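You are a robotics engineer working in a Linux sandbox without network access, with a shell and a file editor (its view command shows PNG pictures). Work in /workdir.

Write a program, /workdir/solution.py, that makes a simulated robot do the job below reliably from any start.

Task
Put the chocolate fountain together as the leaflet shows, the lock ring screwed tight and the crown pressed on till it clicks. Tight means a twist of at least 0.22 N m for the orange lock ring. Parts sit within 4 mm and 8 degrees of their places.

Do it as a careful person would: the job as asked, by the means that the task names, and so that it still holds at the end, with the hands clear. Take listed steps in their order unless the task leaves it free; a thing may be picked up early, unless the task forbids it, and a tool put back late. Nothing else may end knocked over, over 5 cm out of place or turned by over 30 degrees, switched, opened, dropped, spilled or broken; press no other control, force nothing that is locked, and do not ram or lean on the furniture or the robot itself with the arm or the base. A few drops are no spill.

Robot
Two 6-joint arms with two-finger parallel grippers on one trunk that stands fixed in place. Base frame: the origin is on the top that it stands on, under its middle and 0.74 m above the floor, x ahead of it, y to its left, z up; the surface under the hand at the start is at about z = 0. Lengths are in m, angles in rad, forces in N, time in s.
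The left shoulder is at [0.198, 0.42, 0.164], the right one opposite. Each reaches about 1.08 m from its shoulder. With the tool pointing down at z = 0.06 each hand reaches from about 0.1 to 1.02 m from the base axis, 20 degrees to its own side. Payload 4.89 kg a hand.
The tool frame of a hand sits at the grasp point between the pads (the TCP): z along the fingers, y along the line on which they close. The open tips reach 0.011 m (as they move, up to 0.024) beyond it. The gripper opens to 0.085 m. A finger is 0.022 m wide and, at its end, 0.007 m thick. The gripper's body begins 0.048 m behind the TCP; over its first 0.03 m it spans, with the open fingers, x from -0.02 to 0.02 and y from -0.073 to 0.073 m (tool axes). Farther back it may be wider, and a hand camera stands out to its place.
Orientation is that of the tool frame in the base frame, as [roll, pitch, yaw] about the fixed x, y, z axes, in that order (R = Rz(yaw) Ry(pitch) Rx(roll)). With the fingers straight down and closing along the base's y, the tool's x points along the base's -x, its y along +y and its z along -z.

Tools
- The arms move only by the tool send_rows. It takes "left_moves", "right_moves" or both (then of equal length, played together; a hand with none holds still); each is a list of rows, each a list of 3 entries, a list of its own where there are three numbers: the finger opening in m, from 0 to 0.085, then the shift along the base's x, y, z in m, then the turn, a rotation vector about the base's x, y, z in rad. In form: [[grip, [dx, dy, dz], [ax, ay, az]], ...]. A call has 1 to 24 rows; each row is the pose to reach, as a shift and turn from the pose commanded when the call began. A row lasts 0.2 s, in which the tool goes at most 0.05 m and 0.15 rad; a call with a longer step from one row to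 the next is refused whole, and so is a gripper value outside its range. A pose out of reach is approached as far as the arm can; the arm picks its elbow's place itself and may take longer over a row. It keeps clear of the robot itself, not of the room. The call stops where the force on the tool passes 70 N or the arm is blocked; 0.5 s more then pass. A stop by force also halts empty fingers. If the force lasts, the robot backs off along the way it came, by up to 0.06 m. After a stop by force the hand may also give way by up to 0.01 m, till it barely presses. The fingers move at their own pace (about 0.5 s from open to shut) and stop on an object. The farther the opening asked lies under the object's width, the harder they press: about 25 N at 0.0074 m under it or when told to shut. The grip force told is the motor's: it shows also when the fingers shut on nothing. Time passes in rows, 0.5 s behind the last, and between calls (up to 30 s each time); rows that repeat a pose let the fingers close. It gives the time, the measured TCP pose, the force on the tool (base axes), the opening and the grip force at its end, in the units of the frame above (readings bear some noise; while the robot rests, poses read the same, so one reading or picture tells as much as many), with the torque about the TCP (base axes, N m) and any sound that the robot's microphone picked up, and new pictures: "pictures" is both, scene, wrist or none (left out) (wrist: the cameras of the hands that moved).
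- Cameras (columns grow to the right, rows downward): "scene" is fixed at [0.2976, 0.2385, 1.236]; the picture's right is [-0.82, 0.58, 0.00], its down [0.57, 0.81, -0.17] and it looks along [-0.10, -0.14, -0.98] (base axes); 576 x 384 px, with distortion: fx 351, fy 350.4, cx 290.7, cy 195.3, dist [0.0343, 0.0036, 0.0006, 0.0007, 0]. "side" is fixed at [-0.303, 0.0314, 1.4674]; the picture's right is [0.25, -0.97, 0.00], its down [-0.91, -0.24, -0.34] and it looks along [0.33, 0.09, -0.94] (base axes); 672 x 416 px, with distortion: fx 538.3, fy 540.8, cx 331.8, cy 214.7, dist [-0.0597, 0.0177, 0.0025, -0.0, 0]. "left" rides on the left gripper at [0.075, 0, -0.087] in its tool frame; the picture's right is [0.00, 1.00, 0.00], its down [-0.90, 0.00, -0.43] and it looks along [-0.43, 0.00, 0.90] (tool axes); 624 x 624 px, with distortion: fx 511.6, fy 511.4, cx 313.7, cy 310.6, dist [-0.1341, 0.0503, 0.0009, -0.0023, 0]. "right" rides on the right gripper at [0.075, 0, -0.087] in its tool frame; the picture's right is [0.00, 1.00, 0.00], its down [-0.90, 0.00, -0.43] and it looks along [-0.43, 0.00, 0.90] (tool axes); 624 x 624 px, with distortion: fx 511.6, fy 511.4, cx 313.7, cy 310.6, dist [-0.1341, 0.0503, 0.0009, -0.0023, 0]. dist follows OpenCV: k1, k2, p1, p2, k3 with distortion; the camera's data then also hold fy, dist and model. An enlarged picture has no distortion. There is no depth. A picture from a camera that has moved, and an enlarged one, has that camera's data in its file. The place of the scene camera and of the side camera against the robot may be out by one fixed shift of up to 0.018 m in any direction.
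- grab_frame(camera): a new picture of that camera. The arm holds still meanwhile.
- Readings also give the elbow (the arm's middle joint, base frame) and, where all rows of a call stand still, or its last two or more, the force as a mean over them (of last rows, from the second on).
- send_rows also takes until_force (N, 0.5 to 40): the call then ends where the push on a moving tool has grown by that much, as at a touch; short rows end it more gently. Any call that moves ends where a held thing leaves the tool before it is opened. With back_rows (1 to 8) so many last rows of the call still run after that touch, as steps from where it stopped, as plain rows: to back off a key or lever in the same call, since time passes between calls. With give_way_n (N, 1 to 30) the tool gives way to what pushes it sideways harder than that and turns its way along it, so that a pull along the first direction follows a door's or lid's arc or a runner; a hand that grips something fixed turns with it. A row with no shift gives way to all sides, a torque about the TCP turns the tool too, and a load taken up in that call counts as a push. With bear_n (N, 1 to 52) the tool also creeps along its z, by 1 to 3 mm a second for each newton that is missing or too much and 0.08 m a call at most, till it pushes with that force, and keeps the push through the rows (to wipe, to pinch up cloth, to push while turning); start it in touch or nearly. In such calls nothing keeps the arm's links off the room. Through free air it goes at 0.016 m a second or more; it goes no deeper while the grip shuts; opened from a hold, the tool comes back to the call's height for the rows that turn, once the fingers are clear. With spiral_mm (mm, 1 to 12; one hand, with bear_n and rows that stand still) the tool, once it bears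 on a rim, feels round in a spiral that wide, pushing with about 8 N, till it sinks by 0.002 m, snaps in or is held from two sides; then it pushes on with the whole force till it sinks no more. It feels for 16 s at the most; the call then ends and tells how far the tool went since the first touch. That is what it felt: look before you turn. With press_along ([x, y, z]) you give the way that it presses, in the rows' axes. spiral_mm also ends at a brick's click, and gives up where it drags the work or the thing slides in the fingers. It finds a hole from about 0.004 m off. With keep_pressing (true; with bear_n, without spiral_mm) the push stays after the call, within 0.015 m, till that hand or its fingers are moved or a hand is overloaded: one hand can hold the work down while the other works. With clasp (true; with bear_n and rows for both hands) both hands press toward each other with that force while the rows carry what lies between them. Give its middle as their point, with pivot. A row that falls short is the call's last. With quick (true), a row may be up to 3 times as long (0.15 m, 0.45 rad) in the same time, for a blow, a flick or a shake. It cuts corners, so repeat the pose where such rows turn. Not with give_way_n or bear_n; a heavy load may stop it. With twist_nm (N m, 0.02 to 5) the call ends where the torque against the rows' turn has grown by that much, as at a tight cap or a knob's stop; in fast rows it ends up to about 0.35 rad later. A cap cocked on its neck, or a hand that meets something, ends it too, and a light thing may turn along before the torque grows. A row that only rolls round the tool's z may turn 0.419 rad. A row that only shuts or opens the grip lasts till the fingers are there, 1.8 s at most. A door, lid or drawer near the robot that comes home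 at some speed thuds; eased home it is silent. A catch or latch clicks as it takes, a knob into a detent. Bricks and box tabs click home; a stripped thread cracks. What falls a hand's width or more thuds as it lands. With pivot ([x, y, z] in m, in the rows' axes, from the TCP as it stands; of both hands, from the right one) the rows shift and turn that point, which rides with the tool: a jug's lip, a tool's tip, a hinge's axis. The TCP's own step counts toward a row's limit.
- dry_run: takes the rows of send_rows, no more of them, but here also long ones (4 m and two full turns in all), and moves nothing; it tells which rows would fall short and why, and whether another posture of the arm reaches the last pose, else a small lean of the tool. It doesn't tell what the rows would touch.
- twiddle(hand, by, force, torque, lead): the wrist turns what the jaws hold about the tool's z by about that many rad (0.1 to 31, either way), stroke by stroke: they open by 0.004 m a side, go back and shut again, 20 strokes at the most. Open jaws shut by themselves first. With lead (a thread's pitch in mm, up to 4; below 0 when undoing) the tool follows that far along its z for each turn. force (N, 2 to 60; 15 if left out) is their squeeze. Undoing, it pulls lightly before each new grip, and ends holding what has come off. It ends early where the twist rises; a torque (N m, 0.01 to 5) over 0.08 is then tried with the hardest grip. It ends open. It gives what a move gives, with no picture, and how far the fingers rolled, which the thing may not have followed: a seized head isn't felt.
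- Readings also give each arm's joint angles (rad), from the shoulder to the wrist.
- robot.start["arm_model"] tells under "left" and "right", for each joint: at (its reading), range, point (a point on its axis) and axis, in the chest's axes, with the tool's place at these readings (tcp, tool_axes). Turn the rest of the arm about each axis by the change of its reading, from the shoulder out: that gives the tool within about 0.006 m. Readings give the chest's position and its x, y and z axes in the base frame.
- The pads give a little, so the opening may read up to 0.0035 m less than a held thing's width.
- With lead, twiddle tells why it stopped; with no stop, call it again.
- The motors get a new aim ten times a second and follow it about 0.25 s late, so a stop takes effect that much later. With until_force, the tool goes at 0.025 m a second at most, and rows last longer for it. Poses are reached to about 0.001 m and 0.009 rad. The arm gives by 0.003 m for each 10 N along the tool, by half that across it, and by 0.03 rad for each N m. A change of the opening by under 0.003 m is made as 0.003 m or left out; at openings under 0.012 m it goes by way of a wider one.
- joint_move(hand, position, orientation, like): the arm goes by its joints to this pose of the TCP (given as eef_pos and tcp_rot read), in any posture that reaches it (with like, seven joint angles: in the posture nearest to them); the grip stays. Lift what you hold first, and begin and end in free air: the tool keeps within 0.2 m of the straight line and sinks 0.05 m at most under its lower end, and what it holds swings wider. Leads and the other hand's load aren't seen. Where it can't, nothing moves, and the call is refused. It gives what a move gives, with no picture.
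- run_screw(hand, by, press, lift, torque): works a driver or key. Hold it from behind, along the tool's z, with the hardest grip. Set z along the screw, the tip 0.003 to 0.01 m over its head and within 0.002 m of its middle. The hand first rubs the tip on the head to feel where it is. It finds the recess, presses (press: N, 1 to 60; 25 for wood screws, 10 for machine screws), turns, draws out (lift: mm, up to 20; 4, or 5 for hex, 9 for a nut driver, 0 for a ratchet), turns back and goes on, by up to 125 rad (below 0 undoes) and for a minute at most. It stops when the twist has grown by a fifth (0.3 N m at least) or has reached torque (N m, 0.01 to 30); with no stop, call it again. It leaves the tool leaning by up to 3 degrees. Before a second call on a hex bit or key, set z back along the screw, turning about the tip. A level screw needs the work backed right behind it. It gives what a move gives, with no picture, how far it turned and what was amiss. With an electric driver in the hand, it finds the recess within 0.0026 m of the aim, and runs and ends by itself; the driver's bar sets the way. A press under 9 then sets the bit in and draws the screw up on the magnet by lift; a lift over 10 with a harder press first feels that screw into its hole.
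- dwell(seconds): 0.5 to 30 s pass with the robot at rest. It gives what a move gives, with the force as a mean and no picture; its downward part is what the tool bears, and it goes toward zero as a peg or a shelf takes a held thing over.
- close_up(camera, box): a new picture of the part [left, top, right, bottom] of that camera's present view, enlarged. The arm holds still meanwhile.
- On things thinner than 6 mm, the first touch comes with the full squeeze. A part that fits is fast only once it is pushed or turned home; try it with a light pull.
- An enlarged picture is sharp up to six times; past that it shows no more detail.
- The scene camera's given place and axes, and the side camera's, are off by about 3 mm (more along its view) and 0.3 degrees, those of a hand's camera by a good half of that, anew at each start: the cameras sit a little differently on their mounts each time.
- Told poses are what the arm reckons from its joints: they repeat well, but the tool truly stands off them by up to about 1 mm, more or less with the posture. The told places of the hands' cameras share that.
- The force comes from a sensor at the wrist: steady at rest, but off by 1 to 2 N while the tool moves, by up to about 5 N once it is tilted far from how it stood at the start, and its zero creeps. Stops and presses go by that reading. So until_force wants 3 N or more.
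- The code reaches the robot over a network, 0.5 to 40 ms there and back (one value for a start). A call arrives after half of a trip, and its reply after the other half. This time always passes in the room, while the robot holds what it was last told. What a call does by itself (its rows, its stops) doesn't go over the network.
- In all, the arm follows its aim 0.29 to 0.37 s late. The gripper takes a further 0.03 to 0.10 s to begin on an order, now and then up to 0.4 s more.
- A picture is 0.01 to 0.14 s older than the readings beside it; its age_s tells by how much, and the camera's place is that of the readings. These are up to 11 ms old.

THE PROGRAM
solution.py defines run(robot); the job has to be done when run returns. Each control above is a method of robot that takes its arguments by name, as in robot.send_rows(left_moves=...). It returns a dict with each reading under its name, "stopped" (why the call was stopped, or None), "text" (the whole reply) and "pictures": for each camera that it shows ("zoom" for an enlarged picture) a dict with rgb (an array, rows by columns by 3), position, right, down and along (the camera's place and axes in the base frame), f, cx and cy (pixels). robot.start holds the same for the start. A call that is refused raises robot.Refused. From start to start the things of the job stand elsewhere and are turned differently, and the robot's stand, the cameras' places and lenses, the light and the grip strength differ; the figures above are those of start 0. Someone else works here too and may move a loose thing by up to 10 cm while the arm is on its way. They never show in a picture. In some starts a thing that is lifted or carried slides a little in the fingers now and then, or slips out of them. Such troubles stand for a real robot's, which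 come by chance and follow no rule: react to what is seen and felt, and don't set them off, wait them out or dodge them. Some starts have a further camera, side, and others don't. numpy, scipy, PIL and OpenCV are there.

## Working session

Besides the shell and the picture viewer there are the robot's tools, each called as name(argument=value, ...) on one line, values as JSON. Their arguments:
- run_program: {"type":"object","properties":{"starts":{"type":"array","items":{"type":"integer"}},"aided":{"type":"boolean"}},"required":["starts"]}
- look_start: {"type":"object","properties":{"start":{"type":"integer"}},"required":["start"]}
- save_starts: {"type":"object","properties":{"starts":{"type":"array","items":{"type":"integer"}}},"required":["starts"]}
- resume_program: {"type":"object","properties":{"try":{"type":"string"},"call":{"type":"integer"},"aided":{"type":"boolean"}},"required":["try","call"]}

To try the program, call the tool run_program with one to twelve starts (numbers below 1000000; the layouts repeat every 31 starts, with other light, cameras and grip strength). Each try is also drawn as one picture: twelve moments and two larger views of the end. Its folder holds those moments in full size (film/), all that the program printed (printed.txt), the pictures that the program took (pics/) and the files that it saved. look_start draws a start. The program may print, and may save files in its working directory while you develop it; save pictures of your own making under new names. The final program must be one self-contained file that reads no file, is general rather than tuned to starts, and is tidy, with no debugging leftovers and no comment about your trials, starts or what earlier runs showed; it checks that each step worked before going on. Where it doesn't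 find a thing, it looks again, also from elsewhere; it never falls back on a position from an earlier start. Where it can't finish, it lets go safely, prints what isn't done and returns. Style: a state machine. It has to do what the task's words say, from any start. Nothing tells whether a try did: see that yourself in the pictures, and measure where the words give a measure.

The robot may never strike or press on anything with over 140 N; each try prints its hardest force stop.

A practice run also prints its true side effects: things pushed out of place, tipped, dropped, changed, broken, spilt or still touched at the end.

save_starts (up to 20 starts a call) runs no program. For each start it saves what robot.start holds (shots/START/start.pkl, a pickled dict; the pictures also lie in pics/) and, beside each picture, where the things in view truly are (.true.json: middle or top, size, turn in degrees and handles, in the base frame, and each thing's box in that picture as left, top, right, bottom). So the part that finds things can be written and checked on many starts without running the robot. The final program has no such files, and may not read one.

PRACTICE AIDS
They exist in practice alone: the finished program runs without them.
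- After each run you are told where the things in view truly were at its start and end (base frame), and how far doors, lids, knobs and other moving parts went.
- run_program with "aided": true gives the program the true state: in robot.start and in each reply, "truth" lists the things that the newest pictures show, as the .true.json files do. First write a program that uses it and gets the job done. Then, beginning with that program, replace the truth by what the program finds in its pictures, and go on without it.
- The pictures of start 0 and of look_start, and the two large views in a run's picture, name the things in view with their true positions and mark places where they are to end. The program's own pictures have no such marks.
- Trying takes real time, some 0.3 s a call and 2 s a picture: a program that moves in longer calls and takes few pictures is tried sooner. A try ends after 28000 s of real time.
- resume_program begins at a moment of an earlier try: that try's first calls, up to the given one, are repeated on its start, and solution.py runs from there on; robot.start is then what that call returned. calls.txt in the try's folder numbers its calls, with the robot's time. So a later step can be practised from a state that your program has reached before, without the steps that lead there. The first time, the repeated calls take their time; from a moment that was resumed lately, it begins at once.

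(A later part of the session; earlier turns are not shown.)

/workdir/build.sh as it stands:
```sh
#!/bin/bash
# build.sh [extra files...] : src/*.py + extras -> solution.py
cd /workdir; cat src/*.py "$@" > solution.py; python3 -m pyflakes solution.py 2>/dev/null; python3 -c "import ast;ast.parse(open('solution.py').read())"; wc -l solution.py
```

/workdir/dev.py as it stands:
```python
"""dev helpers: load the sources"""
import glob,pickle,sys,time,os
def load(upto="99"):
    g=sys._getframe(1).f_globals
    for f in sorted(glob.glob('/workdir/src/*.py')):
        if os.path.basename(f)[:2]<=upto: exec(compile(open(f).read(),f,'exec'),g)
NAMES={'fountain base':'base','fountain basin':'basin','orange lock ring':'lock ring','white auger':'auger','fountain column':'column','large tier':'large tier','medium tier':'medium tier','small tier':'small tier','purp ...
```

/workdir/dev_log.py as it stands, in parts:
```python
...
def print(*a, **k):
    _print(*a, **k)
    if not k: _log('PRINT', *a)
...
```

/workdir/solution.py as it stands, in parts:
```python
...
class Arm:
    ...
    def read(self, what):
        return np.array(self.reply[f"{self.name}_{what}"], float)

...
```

```bash
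cd /workdir; f=runs/061_start18629/log.txt; awk '/PRINT basin: fitted/{f=1} /== carry lock/{exit} f' $f | cut -c1-330 | sed 's/ F\[.*g[0-9.]* / /'; echo ....; awk '/== inspect auger/{f=1} /PRINT auger: fitted/{exit} f' $f | cut -c1-170 | sed 's/ F\[.*g[0-9.]* / /' | head -50
```

```text
PRINT basin: fitted, +0.6 mm from its seat, leaning by 0.2 degrees
== choose basin t=219.1 call=61 cpu=77 
  62 t=224.8  l16 [72,[205.0,-92.6,346.3]]  -> [254.4,120.5,600.9] [3.138,0.005,2.534]  
  63 t=229.0  r17 [85,[-36.9,252.5,-251.5]]  -> [364.3,-62.1,348.7] [2.625,0.017,-1.485]  
  64 t=233.1  r17 [85,[-244.7,246.0,-125.9]]  -> [119.2,183.6,223.3] [3.138,0.433,0.258]  
  65 t=234.0  r1 [85,[0.0,0.0,0.0]] {'pictures': 'wrist'} -> [119.2,183.4,223.3] [3.14,0.431,0.258]  
   fit#16 match_fountain fountain e=0.78 c=0.79 d=0.20 p=[ 74.6 170.5  -0.6] moved=[ 1.1 -0.7 -0.6] lean=0.0 
  66 t=236.8  r10 [85,[-56.9,-5.3,-30.8]]  -> [62.7,178.2,192.1] [3.138,0.134,-0.525]  
  67 t=237.7  r1 [85,[0.0,0.0,0.0]] {'pictures': 'wrist'} -> [62.8,178.1,192.3] [3.14,0.134,-0.523]  
   fit#17 match_fountain fountain e=0.82 c=0.95 d=0.14 p=[ 73.9 170.7  -0.9] moved=[ 0.4 -0.5 -0.9] lean=0.0 
  68 t=240.4  r9 [85,[7.6,5.9,0.2]]  -> [70.0,184.1,192.4] [-3.136,0.129,-1.305]  
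  69 t=241.3  r1 [85,[0.0,0.0,0.0]] {'pictures': 'wrist'} -> [69.9,184.1,192.5] [-3.136,0.129,-1.305]  
   fit#18 match_fountain fountain e=0.83 c=0.95 d=0.14 p=[ 73.4 171.4  -0.8] moved=[-0.1  0.2 -0.8] lean=0.0 
  70 t=245.4  r16 [85,[3.1,-11.6,84.5]]  -> [72.9,172.7,277.3] [3.056,0.012,-2.76]  
  71 t=249.2  r16 [85,[3.8,-14.5,0.1]]  -> [76.9,158.1,277.0] [-3.138,-0.021,1.833]  
  72 t=250.1  r1 [85,[0.0,0.0,0.0]] {'pictures': 'wrist'} -> [76.9,158.0,277.0] [-3.138,-0.021,1.834]  
   fit#19 match_fountain fountain e=0.81 c=0.99 d=0.27 p=[ 75.7 171.7  -0.9] moved=[ 2.1  0.5 -0.9] lean=0.0 
   calibrated right [-0.9   0.22 -0.57] [ 0.1 -0.7 -0.2] [ 75.2  -0.6 -87.7] base [ 74.5 171.6   0. ]
== approach lock ring t=250.1 call=72 cpu=79 right tilt -28 gap 0.012 at [0.453 0.097 0.025] spot None
PRINT lock ring: the right arm finds no way
== recover lock ring t=250.1 call=72 cpu=80 
  73 t=252.0  r2 [78,[0.0,0.0,0.0]]  -> [76.9,158.0,276.9] [-3.138,-0.021,1.834]  
  74 t=254.1  r7 [78,[0.0,0.0,85.0]]  -> [76.7,157.9,354.4] [-3.138,-0.023,1.835]  {'right hand out of reach, approached as far as the arm can': 'row 7 (row 7: the arm would meet the other arm; short by 0.008 m and 0.0 rad)'}
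   !! 74 {'right hand out of reach, approached as far as the arm can': 'row 7 (row 7: the arm would meet the other arm; short by 0.008 m and 0.0 rad)'} [1.302, 0.155, 0.0, 1.389, 1.56, 1.557, 2.609]
== choose lock ring t=254.1 call=74 cpu=80 
== approach lock ring t=254.1 call=74 cpu=83 right tilt -28 gap 0.012 at [0.452 0.097 0.025] spot None
  75 t=258.0  r13 [78,[375.4,-61.3,-243.9]]  -> [84.6,160.0,348.3] [-3.129,-0.024,1.843]  {'right hand out of reach, approached as far as the arm can': 'row 1 (row 1: the arm would meet the other arm; short by 0.009 m and 0.017 rad)'}
   !! 75 {'right hand out of reach, approached as far as the arm can': 'row 1 (row 1: the arm would meet the other arm; short by 0.009 m and 0.017 rad)'} [1.286, 0.161, 0.0, 1.396, 1.571, 1.548, 2.585]
  76 t=258.9  r4 [78,[-7.9,-2.1,6.1]]  -> [84.6,160.0,348.5] [-3.129,-0.024,1.843]  {'right hand out of reach, approached as far as the arm can': 'row 1 (row 1: the arm would meet the other arm; short by 0.005 m and 0.0 rad)'}
   !! 76 {'right hand out of reach, approached as far as the arm can': 'row 1 (row 1: the arm would meet the other arm; short by 0.005 m and 0.0 rad)'} [1.286, 0.161, 0.0, 1.396, 1.571, 1.548, 2.585]
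PRINT lock ring: the right arm fell short of its aim
== recover lock ring t=258.9 call=76 cpu=83 
  77 t=259.9  r2 [78,[0.0,0.0,0.0]]  -> [84.6,160.0,348.5] [-3.129,-0.024,1.843]  
  78 t=264.7  r13 [78,[260.4,-311.3,-58.5]]  -> [345.4,-151.2,290.4] [-3.011,0.087,2.403]  
  79 t=268.0  r13 [78,[137.8,-401.5,118.2]]  -> [482.3,-552.4,408.3] [3.137,0.005,2.536]  
== choose lock ring t=268.0 call=79 cpu=84 
== approach lock ring t=268.0 call=79 cpu=85 right tilt -28 gap 0.012 at [0.453 0.097 0.025] spot None
  80 t=272.6  r14 [78,[66.7,474.0,4.8]]  -> [549.4,-78.4,413.1] [3.017,-0.337,2.429]  
  81 t=276.1  r14 [78,[-96.3,175.8,-302.6]]  -> [452.9,97.8,110.6] [3.138,-0.49,2.36]  
  82 t=277.0  r1 [78,[0.0,0.0,0.0]] {'pictures': 'wrist'} -> [452.8,97.7,110.7] [3.136,-0.49,2.358]  
   fit#20 locate_resting lock ring e=0.92 c=1.00 d=0.23 p=[450.3 101.4  -0. ] moved=[ 0.4  0.9 -0. ] lean=0.0 
== reach lock ring t=277.0 call=82 cpu=86 
  83 t=278.8  r5 [78,[0.7,0.5,-53.2]]  -> [454.2,97.8,57.4] [-3.133,-0.489,2.352]  
  84 t=281.2  r9 [78,[-0.7,0.4,-31.9]] {'until_force': 5} -> [452.9,97.7,25.7] [-3.14,-0.494,2.356]  
  85 t=282.1  r1 [78,[0.0,0.0,0.0]] {'pictures': 'wrist'} -> [452.9,97.7,25.8] [-3.14,-0.494,2.356]  
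   fit#21 locate_resting lock ring e=0.88 c=1.00 d=0.14 p=[450.3 100.9  -0.2] moved=[ 0.  -0.5 -0.2] lean=0.0 
== grasp lock ring t=282.1 call=85 cpu=86 
  86 t=283.4  r2 [0,[0.0,0.0,0.0]]  -> [453.0,97.8,25.9] [3.14,-0.492,2.358]  
  87 t=285.5  r7 [0,[0.0,0.0,35.0]]  -> [452.8,97.9,60.4] [3.14,-0.492,2.358]  
  88 t=287.2  r5 [0,[0.2,-0.1,50.5]]  -> [453.3,97.8,111.1] [3.14,-0.492,2.358]  
....
== inspect auger t=462.1 call=147 cpu=92 
  148 t=464.3  r7 [34,[19.4,-68.4,21.2]]  -> [93.4,98.1,297.4] [-3.14,0.576,-1.307]  
  149 t=465.1  r1 [34,[0.0,0.0,0.0]] {'pictures': 'wrist'} -> [93.2,98.5,297.3] [3.141,0.576,-1.307]  
   fit#34 match_fountain fountain e=0.85 c=0.87 d=0.28 p=[ 73.3 171.7  -0.2] moved=[-0.6  0.3 -0.2] lean=0.0 
   fit#35 measure_fitted auger e=0.49 c=0.58 d=0.93 p=[ 73.  171.3  81. ] moved=[-0.9 -0.1 23. ] lean=0.2 
  150 t=470.2  r1 [34,[-0.3,-0.2,0.0]]  -> [93.3,98.4,297.3] [-3.136,0.583,-1.306]  
  151 t=471.1  r1 [34,[0.0,0.0,0.0]] {'pictures': 'wrist'} -> [93.2,98.4,297.3] [-3.138,0.583,-1.306]  
   fit#36 match_fountain fountain e=0.85 c=0.86 d=0.28 p=[ 73.6 171.5  -0.2] moved=[ 0.3 -0.1 -0.2] lean=0.0 
   fit#37 measure_fitted auger e=0.57 c=0.33 d=1.04 p=[ 73.6 171.6  58.6] moved=[ 0.3 -0.1  0.6] lean=0.3 
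  152 t=476.1  r1 [34,[-0.3,-0.1,0.0]]  -> [92.3,98.5,297.4] [-3.138,0.583,-1.307]  
  153 t=477.0  r1 [34,[0.0,0.0,0.0]] {'pictures': 'wrist'} -> [92.3,98.5,297.4] [-3.138,0.583,-1.306]  
   fit#38 match_fountain fountain e=0.84 c=0.87 d=0.28 p=[ 73.6 171.6  -0.2] moved=[ 0.1  0.1 -0.2] lean=0.0 
   fit#39 measure_fitted auger e=0.65 c=0.37 d=0.88 p=[ 73.6 171.3  74.1] moved=[ 0.  -0.2 16.1] lean=0.3 
PRINT auger: it does not sit in its place
== recover auger t=477.0 call=153 cpu=104 
  154 t=481.6  r2 [34,[0.0,0.0,0.0]]  -> [92.3,98.5,297.4] [-3.138,0.583,-1.306]  
  155 t=483.7  r7 [34,[0.0,0.0,85.0]]  -> [92.3,98.0,382.3] [-3.14,0.576,-1.309]  
== choose auger t=483.7 call=155 cpu=104 
  156 t=488.2  r13 [34,[362.9,-227.5,4.8]]  -> [455.3,-129.7,387.2] [3.032,0.286,-2.527]  
  157 t=491.5  r13 [34,[27.9,-423.0,21.4]]  -> [483.1,-552.1,408.3] [3.14,-0.005,2.531]  
== approach auger t=491.5 call=157 cpu=105 left tilt 9 gap 0.012 at [0.072 0.175 0.233] spot None
  158 t=495.0  l14 [34,[-182.6,54.3,-283.2]]  -> [71.8,175.2,317.8] [-3.14,0.159,2.092]  
  159 t=495.8  l1 [34,[0.0,0.0,0.0]] {'pictures': 'wrist'} -> [71.9,175.2,317.9] [-3.14,0.159,2.092]  
   fit#40 match_fountain fountain e=0.92 c=0.84 d=0.25 p=[ 72.8 171.3   0.3] moved=[-0.8 -0.3  0.3] lean=0.0 
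   fit#41 measure_fitted auger e=0.80 c=0.38 d=1.53 p=[ 72.7 171.2  57.9] moved=[-0.9 -0.4 -0.1] lean=0.1 
PRINT auger: it has moved
== recover auger t=495.8 call=159 cpu=108 
  160 t=500.0  l2 [34,[0.0,0.0,0.0]]  -> [71.9,175.2,317.9] [-3.14,0.159,2.092]  
== choose auger t=500.0 call=160 cpu=108 
== approach auger t=500.0 call=160 cpu=110 left tilt 9 gap 0.012 at [0.071 0.174 0.217] spot None
  161 t=502.0  l1 [34,[-0.7,-0.9,-16.2]]  -> [71.0,173.8,301.8] [-3.139,0.159,2.094]  
  162 t=502.9  l1 [34,[0.0,0.0,0.0]] {'pictures': 'wrist'} -> [70.9,173.8,301.8] [-3.14,0.159,2.093]  
   fit#42 match_fountain fountain e=0.91 c=0.87 d=0.23 p=[ 72.8 171.2   0.3] moved=[-0.  -0.1  0.3] lean=0.0 
   fit#43 measure_fitted auger e=0.79 c=0.19 d=1.43 p=[ 72.6 171.   57.5] moved=[-0.2 -0.3 -0.5] lean=0.3 
== reach auger t=502.9 call=162 cpu=113 
  163 t=507.7  l5 [34,[0.5,0.1,-53.6]]  -> [72.1,173.8,248.2] [3.138,0.152,2.093]  
  164 t=510.1  l9 [34,[-0.7,0.1,-32.0]] {'until_force': 5} -> [71.3,173.9,216.4] [-3.14,0.148,2.1]  
  165 t=511.0  l1 [34,[0.0,0.0,0.0]] {'pictures': 'wrist'} -> [71.3,173.9,216.4] [-3.14,0.148,2.1]  
   fit#44 match_fountain fountain e=0.88 c=0.78 d=0.15 p=[ 72.8 171.6   0.4] moved=[0.  0.4 0.4] lean=0.0 
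   fit#45 measure_fitted auger e=0.75 c=0.13 d=0.80 p=[ 72.7 171.5  57.7] moved=[-0.1  0.3 -0.3] lean=0.4 
== grasp auger t=511.0 call=165 cpu=116 
  166 t=516.0  l2 [0,[0.0,0.0,0.0]]  -> [71.3,173.9,216.4] [-3.14,0.148,2.1]  
  167 t=518.0  l7 [0,[0.2,-0.1,35.0]]  -> [71.1,174.5,250.5] [-3.14,0.148,2.1]  
  168 t=519.7  l5 [0,[0.4,-0.7,50.9]]  -> [71.3,173.8,301.8] [-3.14,0.148,2.1]  
== carry auger t=519.7 call=168 cpu=116 
  169 t=521.4  l4 [0,[-40.2,-9.9,-31.1]]  -> [31.7,164.2,270.1] [-3.134,0.155,2.091]  
== align auger t=521.4 call=169 cpu=116 
  170 t=522.3  l1 [0,[0.0,0.0,0.0]] {'pictures': 'wrist'} -> [31.8,164.1,270.3] [-3.137,0.155,2.091]  
   fit#46 measure_hold auger e=0.85 c=0.06 d=0.41 p=[ 32.9 160.3 111.3] moved=[-0.2 -0.1 -0.3] lean=0.3 
   fit#47 match_fountain fountain e=0.89 c=0.85 d=0.22 p=[ 73.1 171.8   0.3] moved=[0.3 0.2 0.3] lean=0.0 
```

```bash
cd /workdir; for f in runs/0[2-6]*/log.txt; do s=${f#*start}; s=${s%/*}; if [ $((s%31)) = 29 ]; then echo -n "${f:5:14}: "; grep '== approach' $f | sed -E 's/== approach (...).*cpu=[0-9]+ (.)[a-z]* tilt (-?[0-9]+).*spot (.*)/\1 \2\3 \4/; s/ None//; s/ +0\. +\]/]/' | tr '\n' '|'; echo; fi; done; cat runs/05[5-7]_start{3129,999983}/printed.txt; python3 -c "print([ (s,s%31) for s in (48271,271828,314159,999983)])"; awk '{print}' runs/056_start3129/calls.txt | wc -l; ls runs/056_start3129/pics | grep png | tr '\n' ' '
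```

```text
020_start29/lo: loc l-37 [0.45 0.05]|bas l-9|loc r-18|aug l9|col r20|lar l-37|med l-9|sma r-28|cro r-9|
027_start339/l: loc l-42 [0.45 0.1]|bas l-9|loc r-28|loc r-28|loc r-28|loc r-28|loc r-28|loc r-28|loc r-28|loc r-28|loc r-28|loc r-28|loc r-28|
028_start401/l: loc l-42 [0.45 0.05]|bas r-28|bas l-9 [0.3 0.2]|bas r-28|loc r-18|aug r20|col r20|lar r-37|med r-28|med r-28|med r-28|sma r-37|cro r-9|
042_start29/lo: loc l-42 [0.45 0.1]|bas r-28|bas l-9 [0.3 0.2]|bas r9|loc r-18|aug r20|col r20|col r20|col r20|lar r-37|med r-28|sma r-28|cro r-9|
043_start29/lo: loc l-42 [0.45 0.1]|loc l-37 [0.45 0.1]|bas r-28|bas l-9 [0.3 0.2]|bas r-28|loc r-18|aug r20|col r20|lar r-37|med r-28|sma r-28|cro r-9|
043_start401/l: loc l-42 [0.45 0.05]|bas r-28|bas l-9 [0.3 0.2]|bas r-28|loc r-18|aug r20|col r20|lar r-37|med r-28|med r-28|sma r-37|cro r-9|
052_start29/lo: loc l-42 [0.45 0.1]|bas r-28|bas l-9 [0.3 0.2]|bas r-28|loc r-18|aug r20|col r20|lar r-37|lar r-137 [0.35 0.05]|
053_start29/lo: loc l-42 [0.45 0.1]|bas r-28|bas l-9 [0.3 0.2]|bas r-18|loc r-18|aug r20|col r20|lar r-37|lar r-37|med r-28|med r-28|sma r-28|sma r-28|cro r-9|
054_start29/lo: loc l-42 [0.45 0.1]|bas r-28|bas l-9 [0.3 0.2]|bas l-9|bas r-18|loc r-18|aug r20|col r20|lar r-37|lar r-37|med r-37|med r-138 [0.3 0.1]|med r-28|sma r-37|sma r-139 [0.3  0.05]|sma r-28|cro r-9|
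060_start29/lo: loc l-42 [0.45 0.1]|bas r-28|loc r-18|aug r20|col r20|lar r-37|med r-28|sma r-37|cro r-9|
061_start12429: loc l-42 [0.45 0.05]|bas l-9|loc l-18|aug l9|col l9|lar l-37|lar l-37|med l-9|sma r-28|cro r-18|
061_start15529: loc l-42 [0.45 0.05]|bas l-9|bas l-9|loc l-18|aug l9|col l9|col r-110 [0.35 0.1]|col l52 [0.35 0.05]|col l9|lar l-37|med l-9|sma r-28|cro r-18|
061_start18629: loc l-42 [0.45 0.1]|bas l-9|loc r-28|loc r-28|loc r-28|aug r9|aug l9|aug l9|col l9|lar l-37|med l-9|sma r-28|cro r-18|
061_start21729: loc l-42 [0.45 0.05]|bas l-9|loc l-18|aug l0|col l9|lar l-37|med l-9|sma r-28|cro r-18|
061_start6229/: loc l-42 [0.45 0.05]|bas l-9|loc l-18|aug l9|col l9|lar l-37|med l-9|sma r-28|cro r-18|
061_start9329/: loc l-42 [0.45 0.05]|bas l-9|loc l-18|aug l9|col l9|lar l-37|med l-9|sma r-28|cro r-18|
basin: the right arm finds no way
basin: fitted, -0.2 mm from its seat, leaning by 0.2 degrees
lock ring: it is not where it was
lock ring: screwed tight with 0.44 N m, -0.8 mm from its seat, leaning by 0.8 degrees
auger: fitted, +1.1 mm from its seat, leaning by 1.0 degrees
column: fitted, -0.4 mm from its seat, leaning by 0.3 degrees
large tier: fitted, +0.2 mm from its seat, leaning by 0.4 degrees
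medium tier: fitted, +0.3 mm from its seat, leaning by 0.7 degrees
small tier: fitted, +0.2 mm from its seat, leaning by 0.4 degrees
crown: clicked home, -0.4 mm from its seat, leaning by 0.3 degrees
The fountain is put together.
basin: fitted, +0.3 mm from its seat, leaning by 0.1 degrees
lock ring: screwed tight with 0.35 N m, -0.0 mm from its seat, leaning by 0.4 degrees
auger: fitted, -0.4 mm from its seat, leaning by 0.1 degrees
column: the left arm was stopped: stopped in row 3 (left hand): the held thing left the tool; the commanded pose is now the measured one
column: the left arm was stopped: stopped in row 7 (left hand): the held thing left the tool; the commanded pose is now the measured one
column: fitted, +0.7 mm from its seat, leaning by 0.2 degrees
large tier: fitted, +1.0 mm from its seat, leaning by 0.4 degrees
medium tier: fitted, +1.0 mm from its seat, leaning by 1.5 degrees
small tier: fitted, +0.8 mm from its seat, leaning by 0.3 degrees
crown: clicked home, +0.5 mm from its seat, leaning by 0.1 degrees
The fountain is put together.
[(48271, 4), (271828, 20), (314159, 5), (999983, 16)]
265
000_left.png 000_right.png 000_scene.png 000_side.png 006_right.png 009_left.png 012_right.png 015_left.png 018_right.png 020_right.png 023_right.png 031_left.png 034_left.png 037_left.png 040_left.png 043_left.png 046_left.png 054_left.png 068_right.png 070_right.png 072_right.png 075_right.png 082_left.png 085_left.png 091_left.png 101_right.png 104_right.png 110_right.png 118_right.png 120_right.png 124_right.png 128_right.png 131_right.png 134_right.png 139_right.png 147_right.png 151_right.png 180_right.png 183_right.png 186_right.png 191_right.png 199_right.png 202_right.png 205_right.png 208_right.png 213_right.png 224_right.png 227_right.png 230_right.png 236_right.png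 244_right.png 248_right.png 251_right.png 256_right.png 263_right.png 266_right.png 269_right.png 274_right.png 282_right.png 285_right.png 289_right.png 294_right.png 301_right.png 303_right.png 
```

```bash
cd /workdir; for s in 6210 9310; do grep -B7 -A12 'fingers met' runs/061_start$s/log.txt | grep -E 'fit#|until_force|PRINT|places' | cut -c1-200; done; n=$(grep -B7 'fingers met' runs/061_start6210/log.txt | grep -o 'fit#[0-9]*' | tail -1 | cut -c5-); m=$(grep -B7 'fingers met' runs/061_start9310/log.txt | grep -o 'fit#[0-9]*' | tail -1 | cut -c5-); python3 show.py 061_start6210:${n}f 061_start6210:$((n+1))f 061_start9310:${m}f 061_start9310:$((m+1))f; python3 -c "
import cv2,numpy as np;a=cv2.imread('m.png');cv2.imwrite('m.png',np.hstack([a[:420,:1260],a[420:,:420]]))"
```

```text
   fit#9 locate_resting basin e=0.90 c=1.00 d=0.12 p=[402.4 581.8   0.3] moved=[-2.5  3.2  0.2] lean=0.0 
  44 t=157.8  l9 [72,[-0.4,-0.2,-31.7]] {'until_force': 5} -> [405.9,579.9,42.4] [-3.138,-0.311,2.356] F[1.4,-1.1,1.0] M[0.03,0.16,0.05] w0.0726 g0.5 stopped in row 8 (left hand): the force on the too
PRINT basin: the fingers met something on their way down
   fit#10 locate_resting basin e=0.07 c=0.18 d=0.32 p=[406.3 588.6  -0. ] moved=[ 3.9  6.8 -0.3] lean=0.0 
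PRINT basin: it is not where it was
   fit#11 locate_resting basin e=0.93 c=1.00 d=0.12 p=[402.  581.2  -0.2] moved=[ 0.8  1.9 -0.2] lean=0.0 
  49 t=165.4  l9 [72,[-0.3,0.1,-32.3]] {'until_force': 5} -> [401.2,585.4,42.1] [-3.135,-0.314,-1.312] F[0.0,2.1,0.1] M[-0.29,0.06,-0.01] w0.0721 g0.2 stopped in row 8 (left hand): the force on the to
PRINT basin: the fingers met something on their way down
   fit#12 locate_resting basin e=0.11 c=0.19 d=0.27 p=[394.7 575.7  -0. ] moved=[-7.3 -5.6  0.2] lean=0.0 
PRINT basin: it is not where it was
```

View /workdir/m.png

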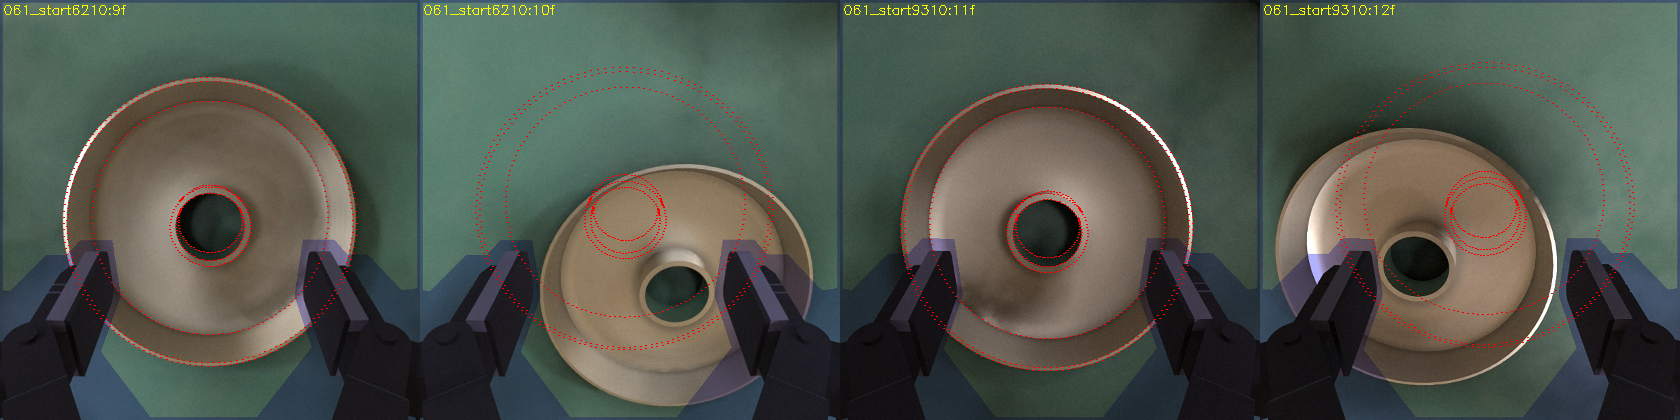

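```bash
cd /workdir && ./build.sh && awk 'length>120' solution.py | head; wc -l solution.py; grep -n -i -E "log\(|pickle|open\(|\.save|imwrite|debug|TODO|start [0-9]|truth" solution.py | head -30; python -c "import ast;ast.parse(open('solution.py').read())" && cp solution.py snap/cand_062.py && cp -r src snap/src15; ls snap
```

```text
2400 solution.py
2400 solution.py
388:    light = np.log(cv2.GaussianBlur(rgb.astype(np.float32), (0, 0), 1.2) + 6)
436:        self.light = cv2.GaussianBlur(np.log(rgb.astype(np.float32) + 20), (0, 0), 0.8)
cand_055.py
cand_062.py
final_029.py
final_044.py
src
src10
src11
src12
src13
src14
src14a
src15
src5
src6
src7
src8
src9
```

```bash
cd /workdir && diff snap/cand_055.py solution.py
```

```text
850a851
>             gaps += [gaps_to_capsules(*load, arm, [3]) - 0.03 for arm in (own, self.room.other_arm)]
857c858,861
<         """Does something by the arm's foot keep its shoulder from swinging between the postures a and b?"""
---
>         """Does something by the arm's foot keep its shoulder from swinging between the postures a and b?
> 
>         A shoulder that is too close to a thing already is free to swing away from it.
>         """
859,862c863,867
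<         shoulders = beads(self.kinematics.forward(np.outer(headings, np.eye(6)[0]))[2], [2], 7)
<         blocked = headings[self.room.gaps(*shoulders) < self.LINK_MARGIN - 0.001]
<         low, high = np.minimum(a[..., 0], b[..., 0]) + 0.1, np.maximum(a[..., 0], b[..., 0]) - 0.1
<         return np.searchsorted(blocked, low) < np.searchsorted(blocked, high)
---
>         gaps = self.room.gaps(*beads(self.kinematics.forward(np.outer(headings, np.eye(6)[0]))[2], [2], 7))
>         start, end = a[..., :1], b[..., :1]
>         passed = (headings > np.minimum(start, end) + 0.1) & (headings < np.maximum(start, end) - 0.1)
>         needed = np.minimum(self.LINK_MARGIN, np.interp(start, headings, gaps)) - 0.001
>         return np.any(passed & (gaps < needed), axis=-1)
920c925
<         """Free and high postures to pass through, those that lengthen the way least first."""
---
>         """Free and high postures to pass through: those that lengthen the way least, then some of the others."""
926c931,932
<         return q[np.argsort(length(q - start) + length(q - goal))][:40]
---
>         q = q[np.argsort(length(q - start) + length(q - goal))]
>         return np.vstack([q[:40], q[40::5]])
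1852c1858,1864
<     """Find how the camera truly sits on its hand, from views of the fountain with the hand turned all round.
---
>     """Find how the camera truly sits on its hand: at the fountain or, if the arm can't get round that, at a dish."""
>     dishes = [part for part, pose in shop.places.items() if part in DISHES and pose.lean < 0.02 and pose.p[2] < 0.003]
>     arm.calibrated = any(calibrate_at(shop, arm, part) for part in [BASE] + dishes)
> 
> 
> def calibrate_at(shop, arm, part):
>     """Correct the camera's mount from views of a part with the hand turned all round. Tells if there were enough.
1854c1866
<     The unknown errors are those of the fountain's place, of the camera's place and of the camera's axes.
---
>     The unknown errors are those of the part's place, of the camera's place and of the camera's axes.
1856,1857c1868,1869
<     height, place = stacked(shop.fitted).solid.height, shop.places[BASE]
<     middle = place.p + max(height - 0.06, 0.07) * UP
---
>     height, place = stacked(shop.fitted if part is BASE else [BASE]).solid.height, shop.places[part]
>     middle, shifts = place.p + max(height - 0.06, 0.07) * UP, 3 * MM * np.eye(3)
1859c1871,1872
<     sightings = [(view.camera, match_fountain(shop, view, shop.fitted, 3 * MM * np.eye(3)))
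---
>     sightings = [(view.camera, match_fountain(shop, view, shop.fitted, shifts) if part is BASE
>                   else view.locate(part.solid, part.colour, [place], shifts))
1862c1875
<     if 2 * len(good) < len(sightings):
---
>     if part is BASE and 2 * len(good) < len(sightings):
1865a1879,1880
>     if len(good) < 2:
>         return False
1871c1886
<     shop.places[BASE] = Pose(flat(place.p + errors[:3]))
---
>     shop.places[part] = Pose(flat(place.p + errors[:3]))
1873c1888
<     arm.calibrated = True
---
>     return True
2165c2180
<             path = shop.path(arm, stands[merits.argmax()])
---
>             path = shop.path(arm, stands[merits.argmax()]) or shop.path(arm, above)
```

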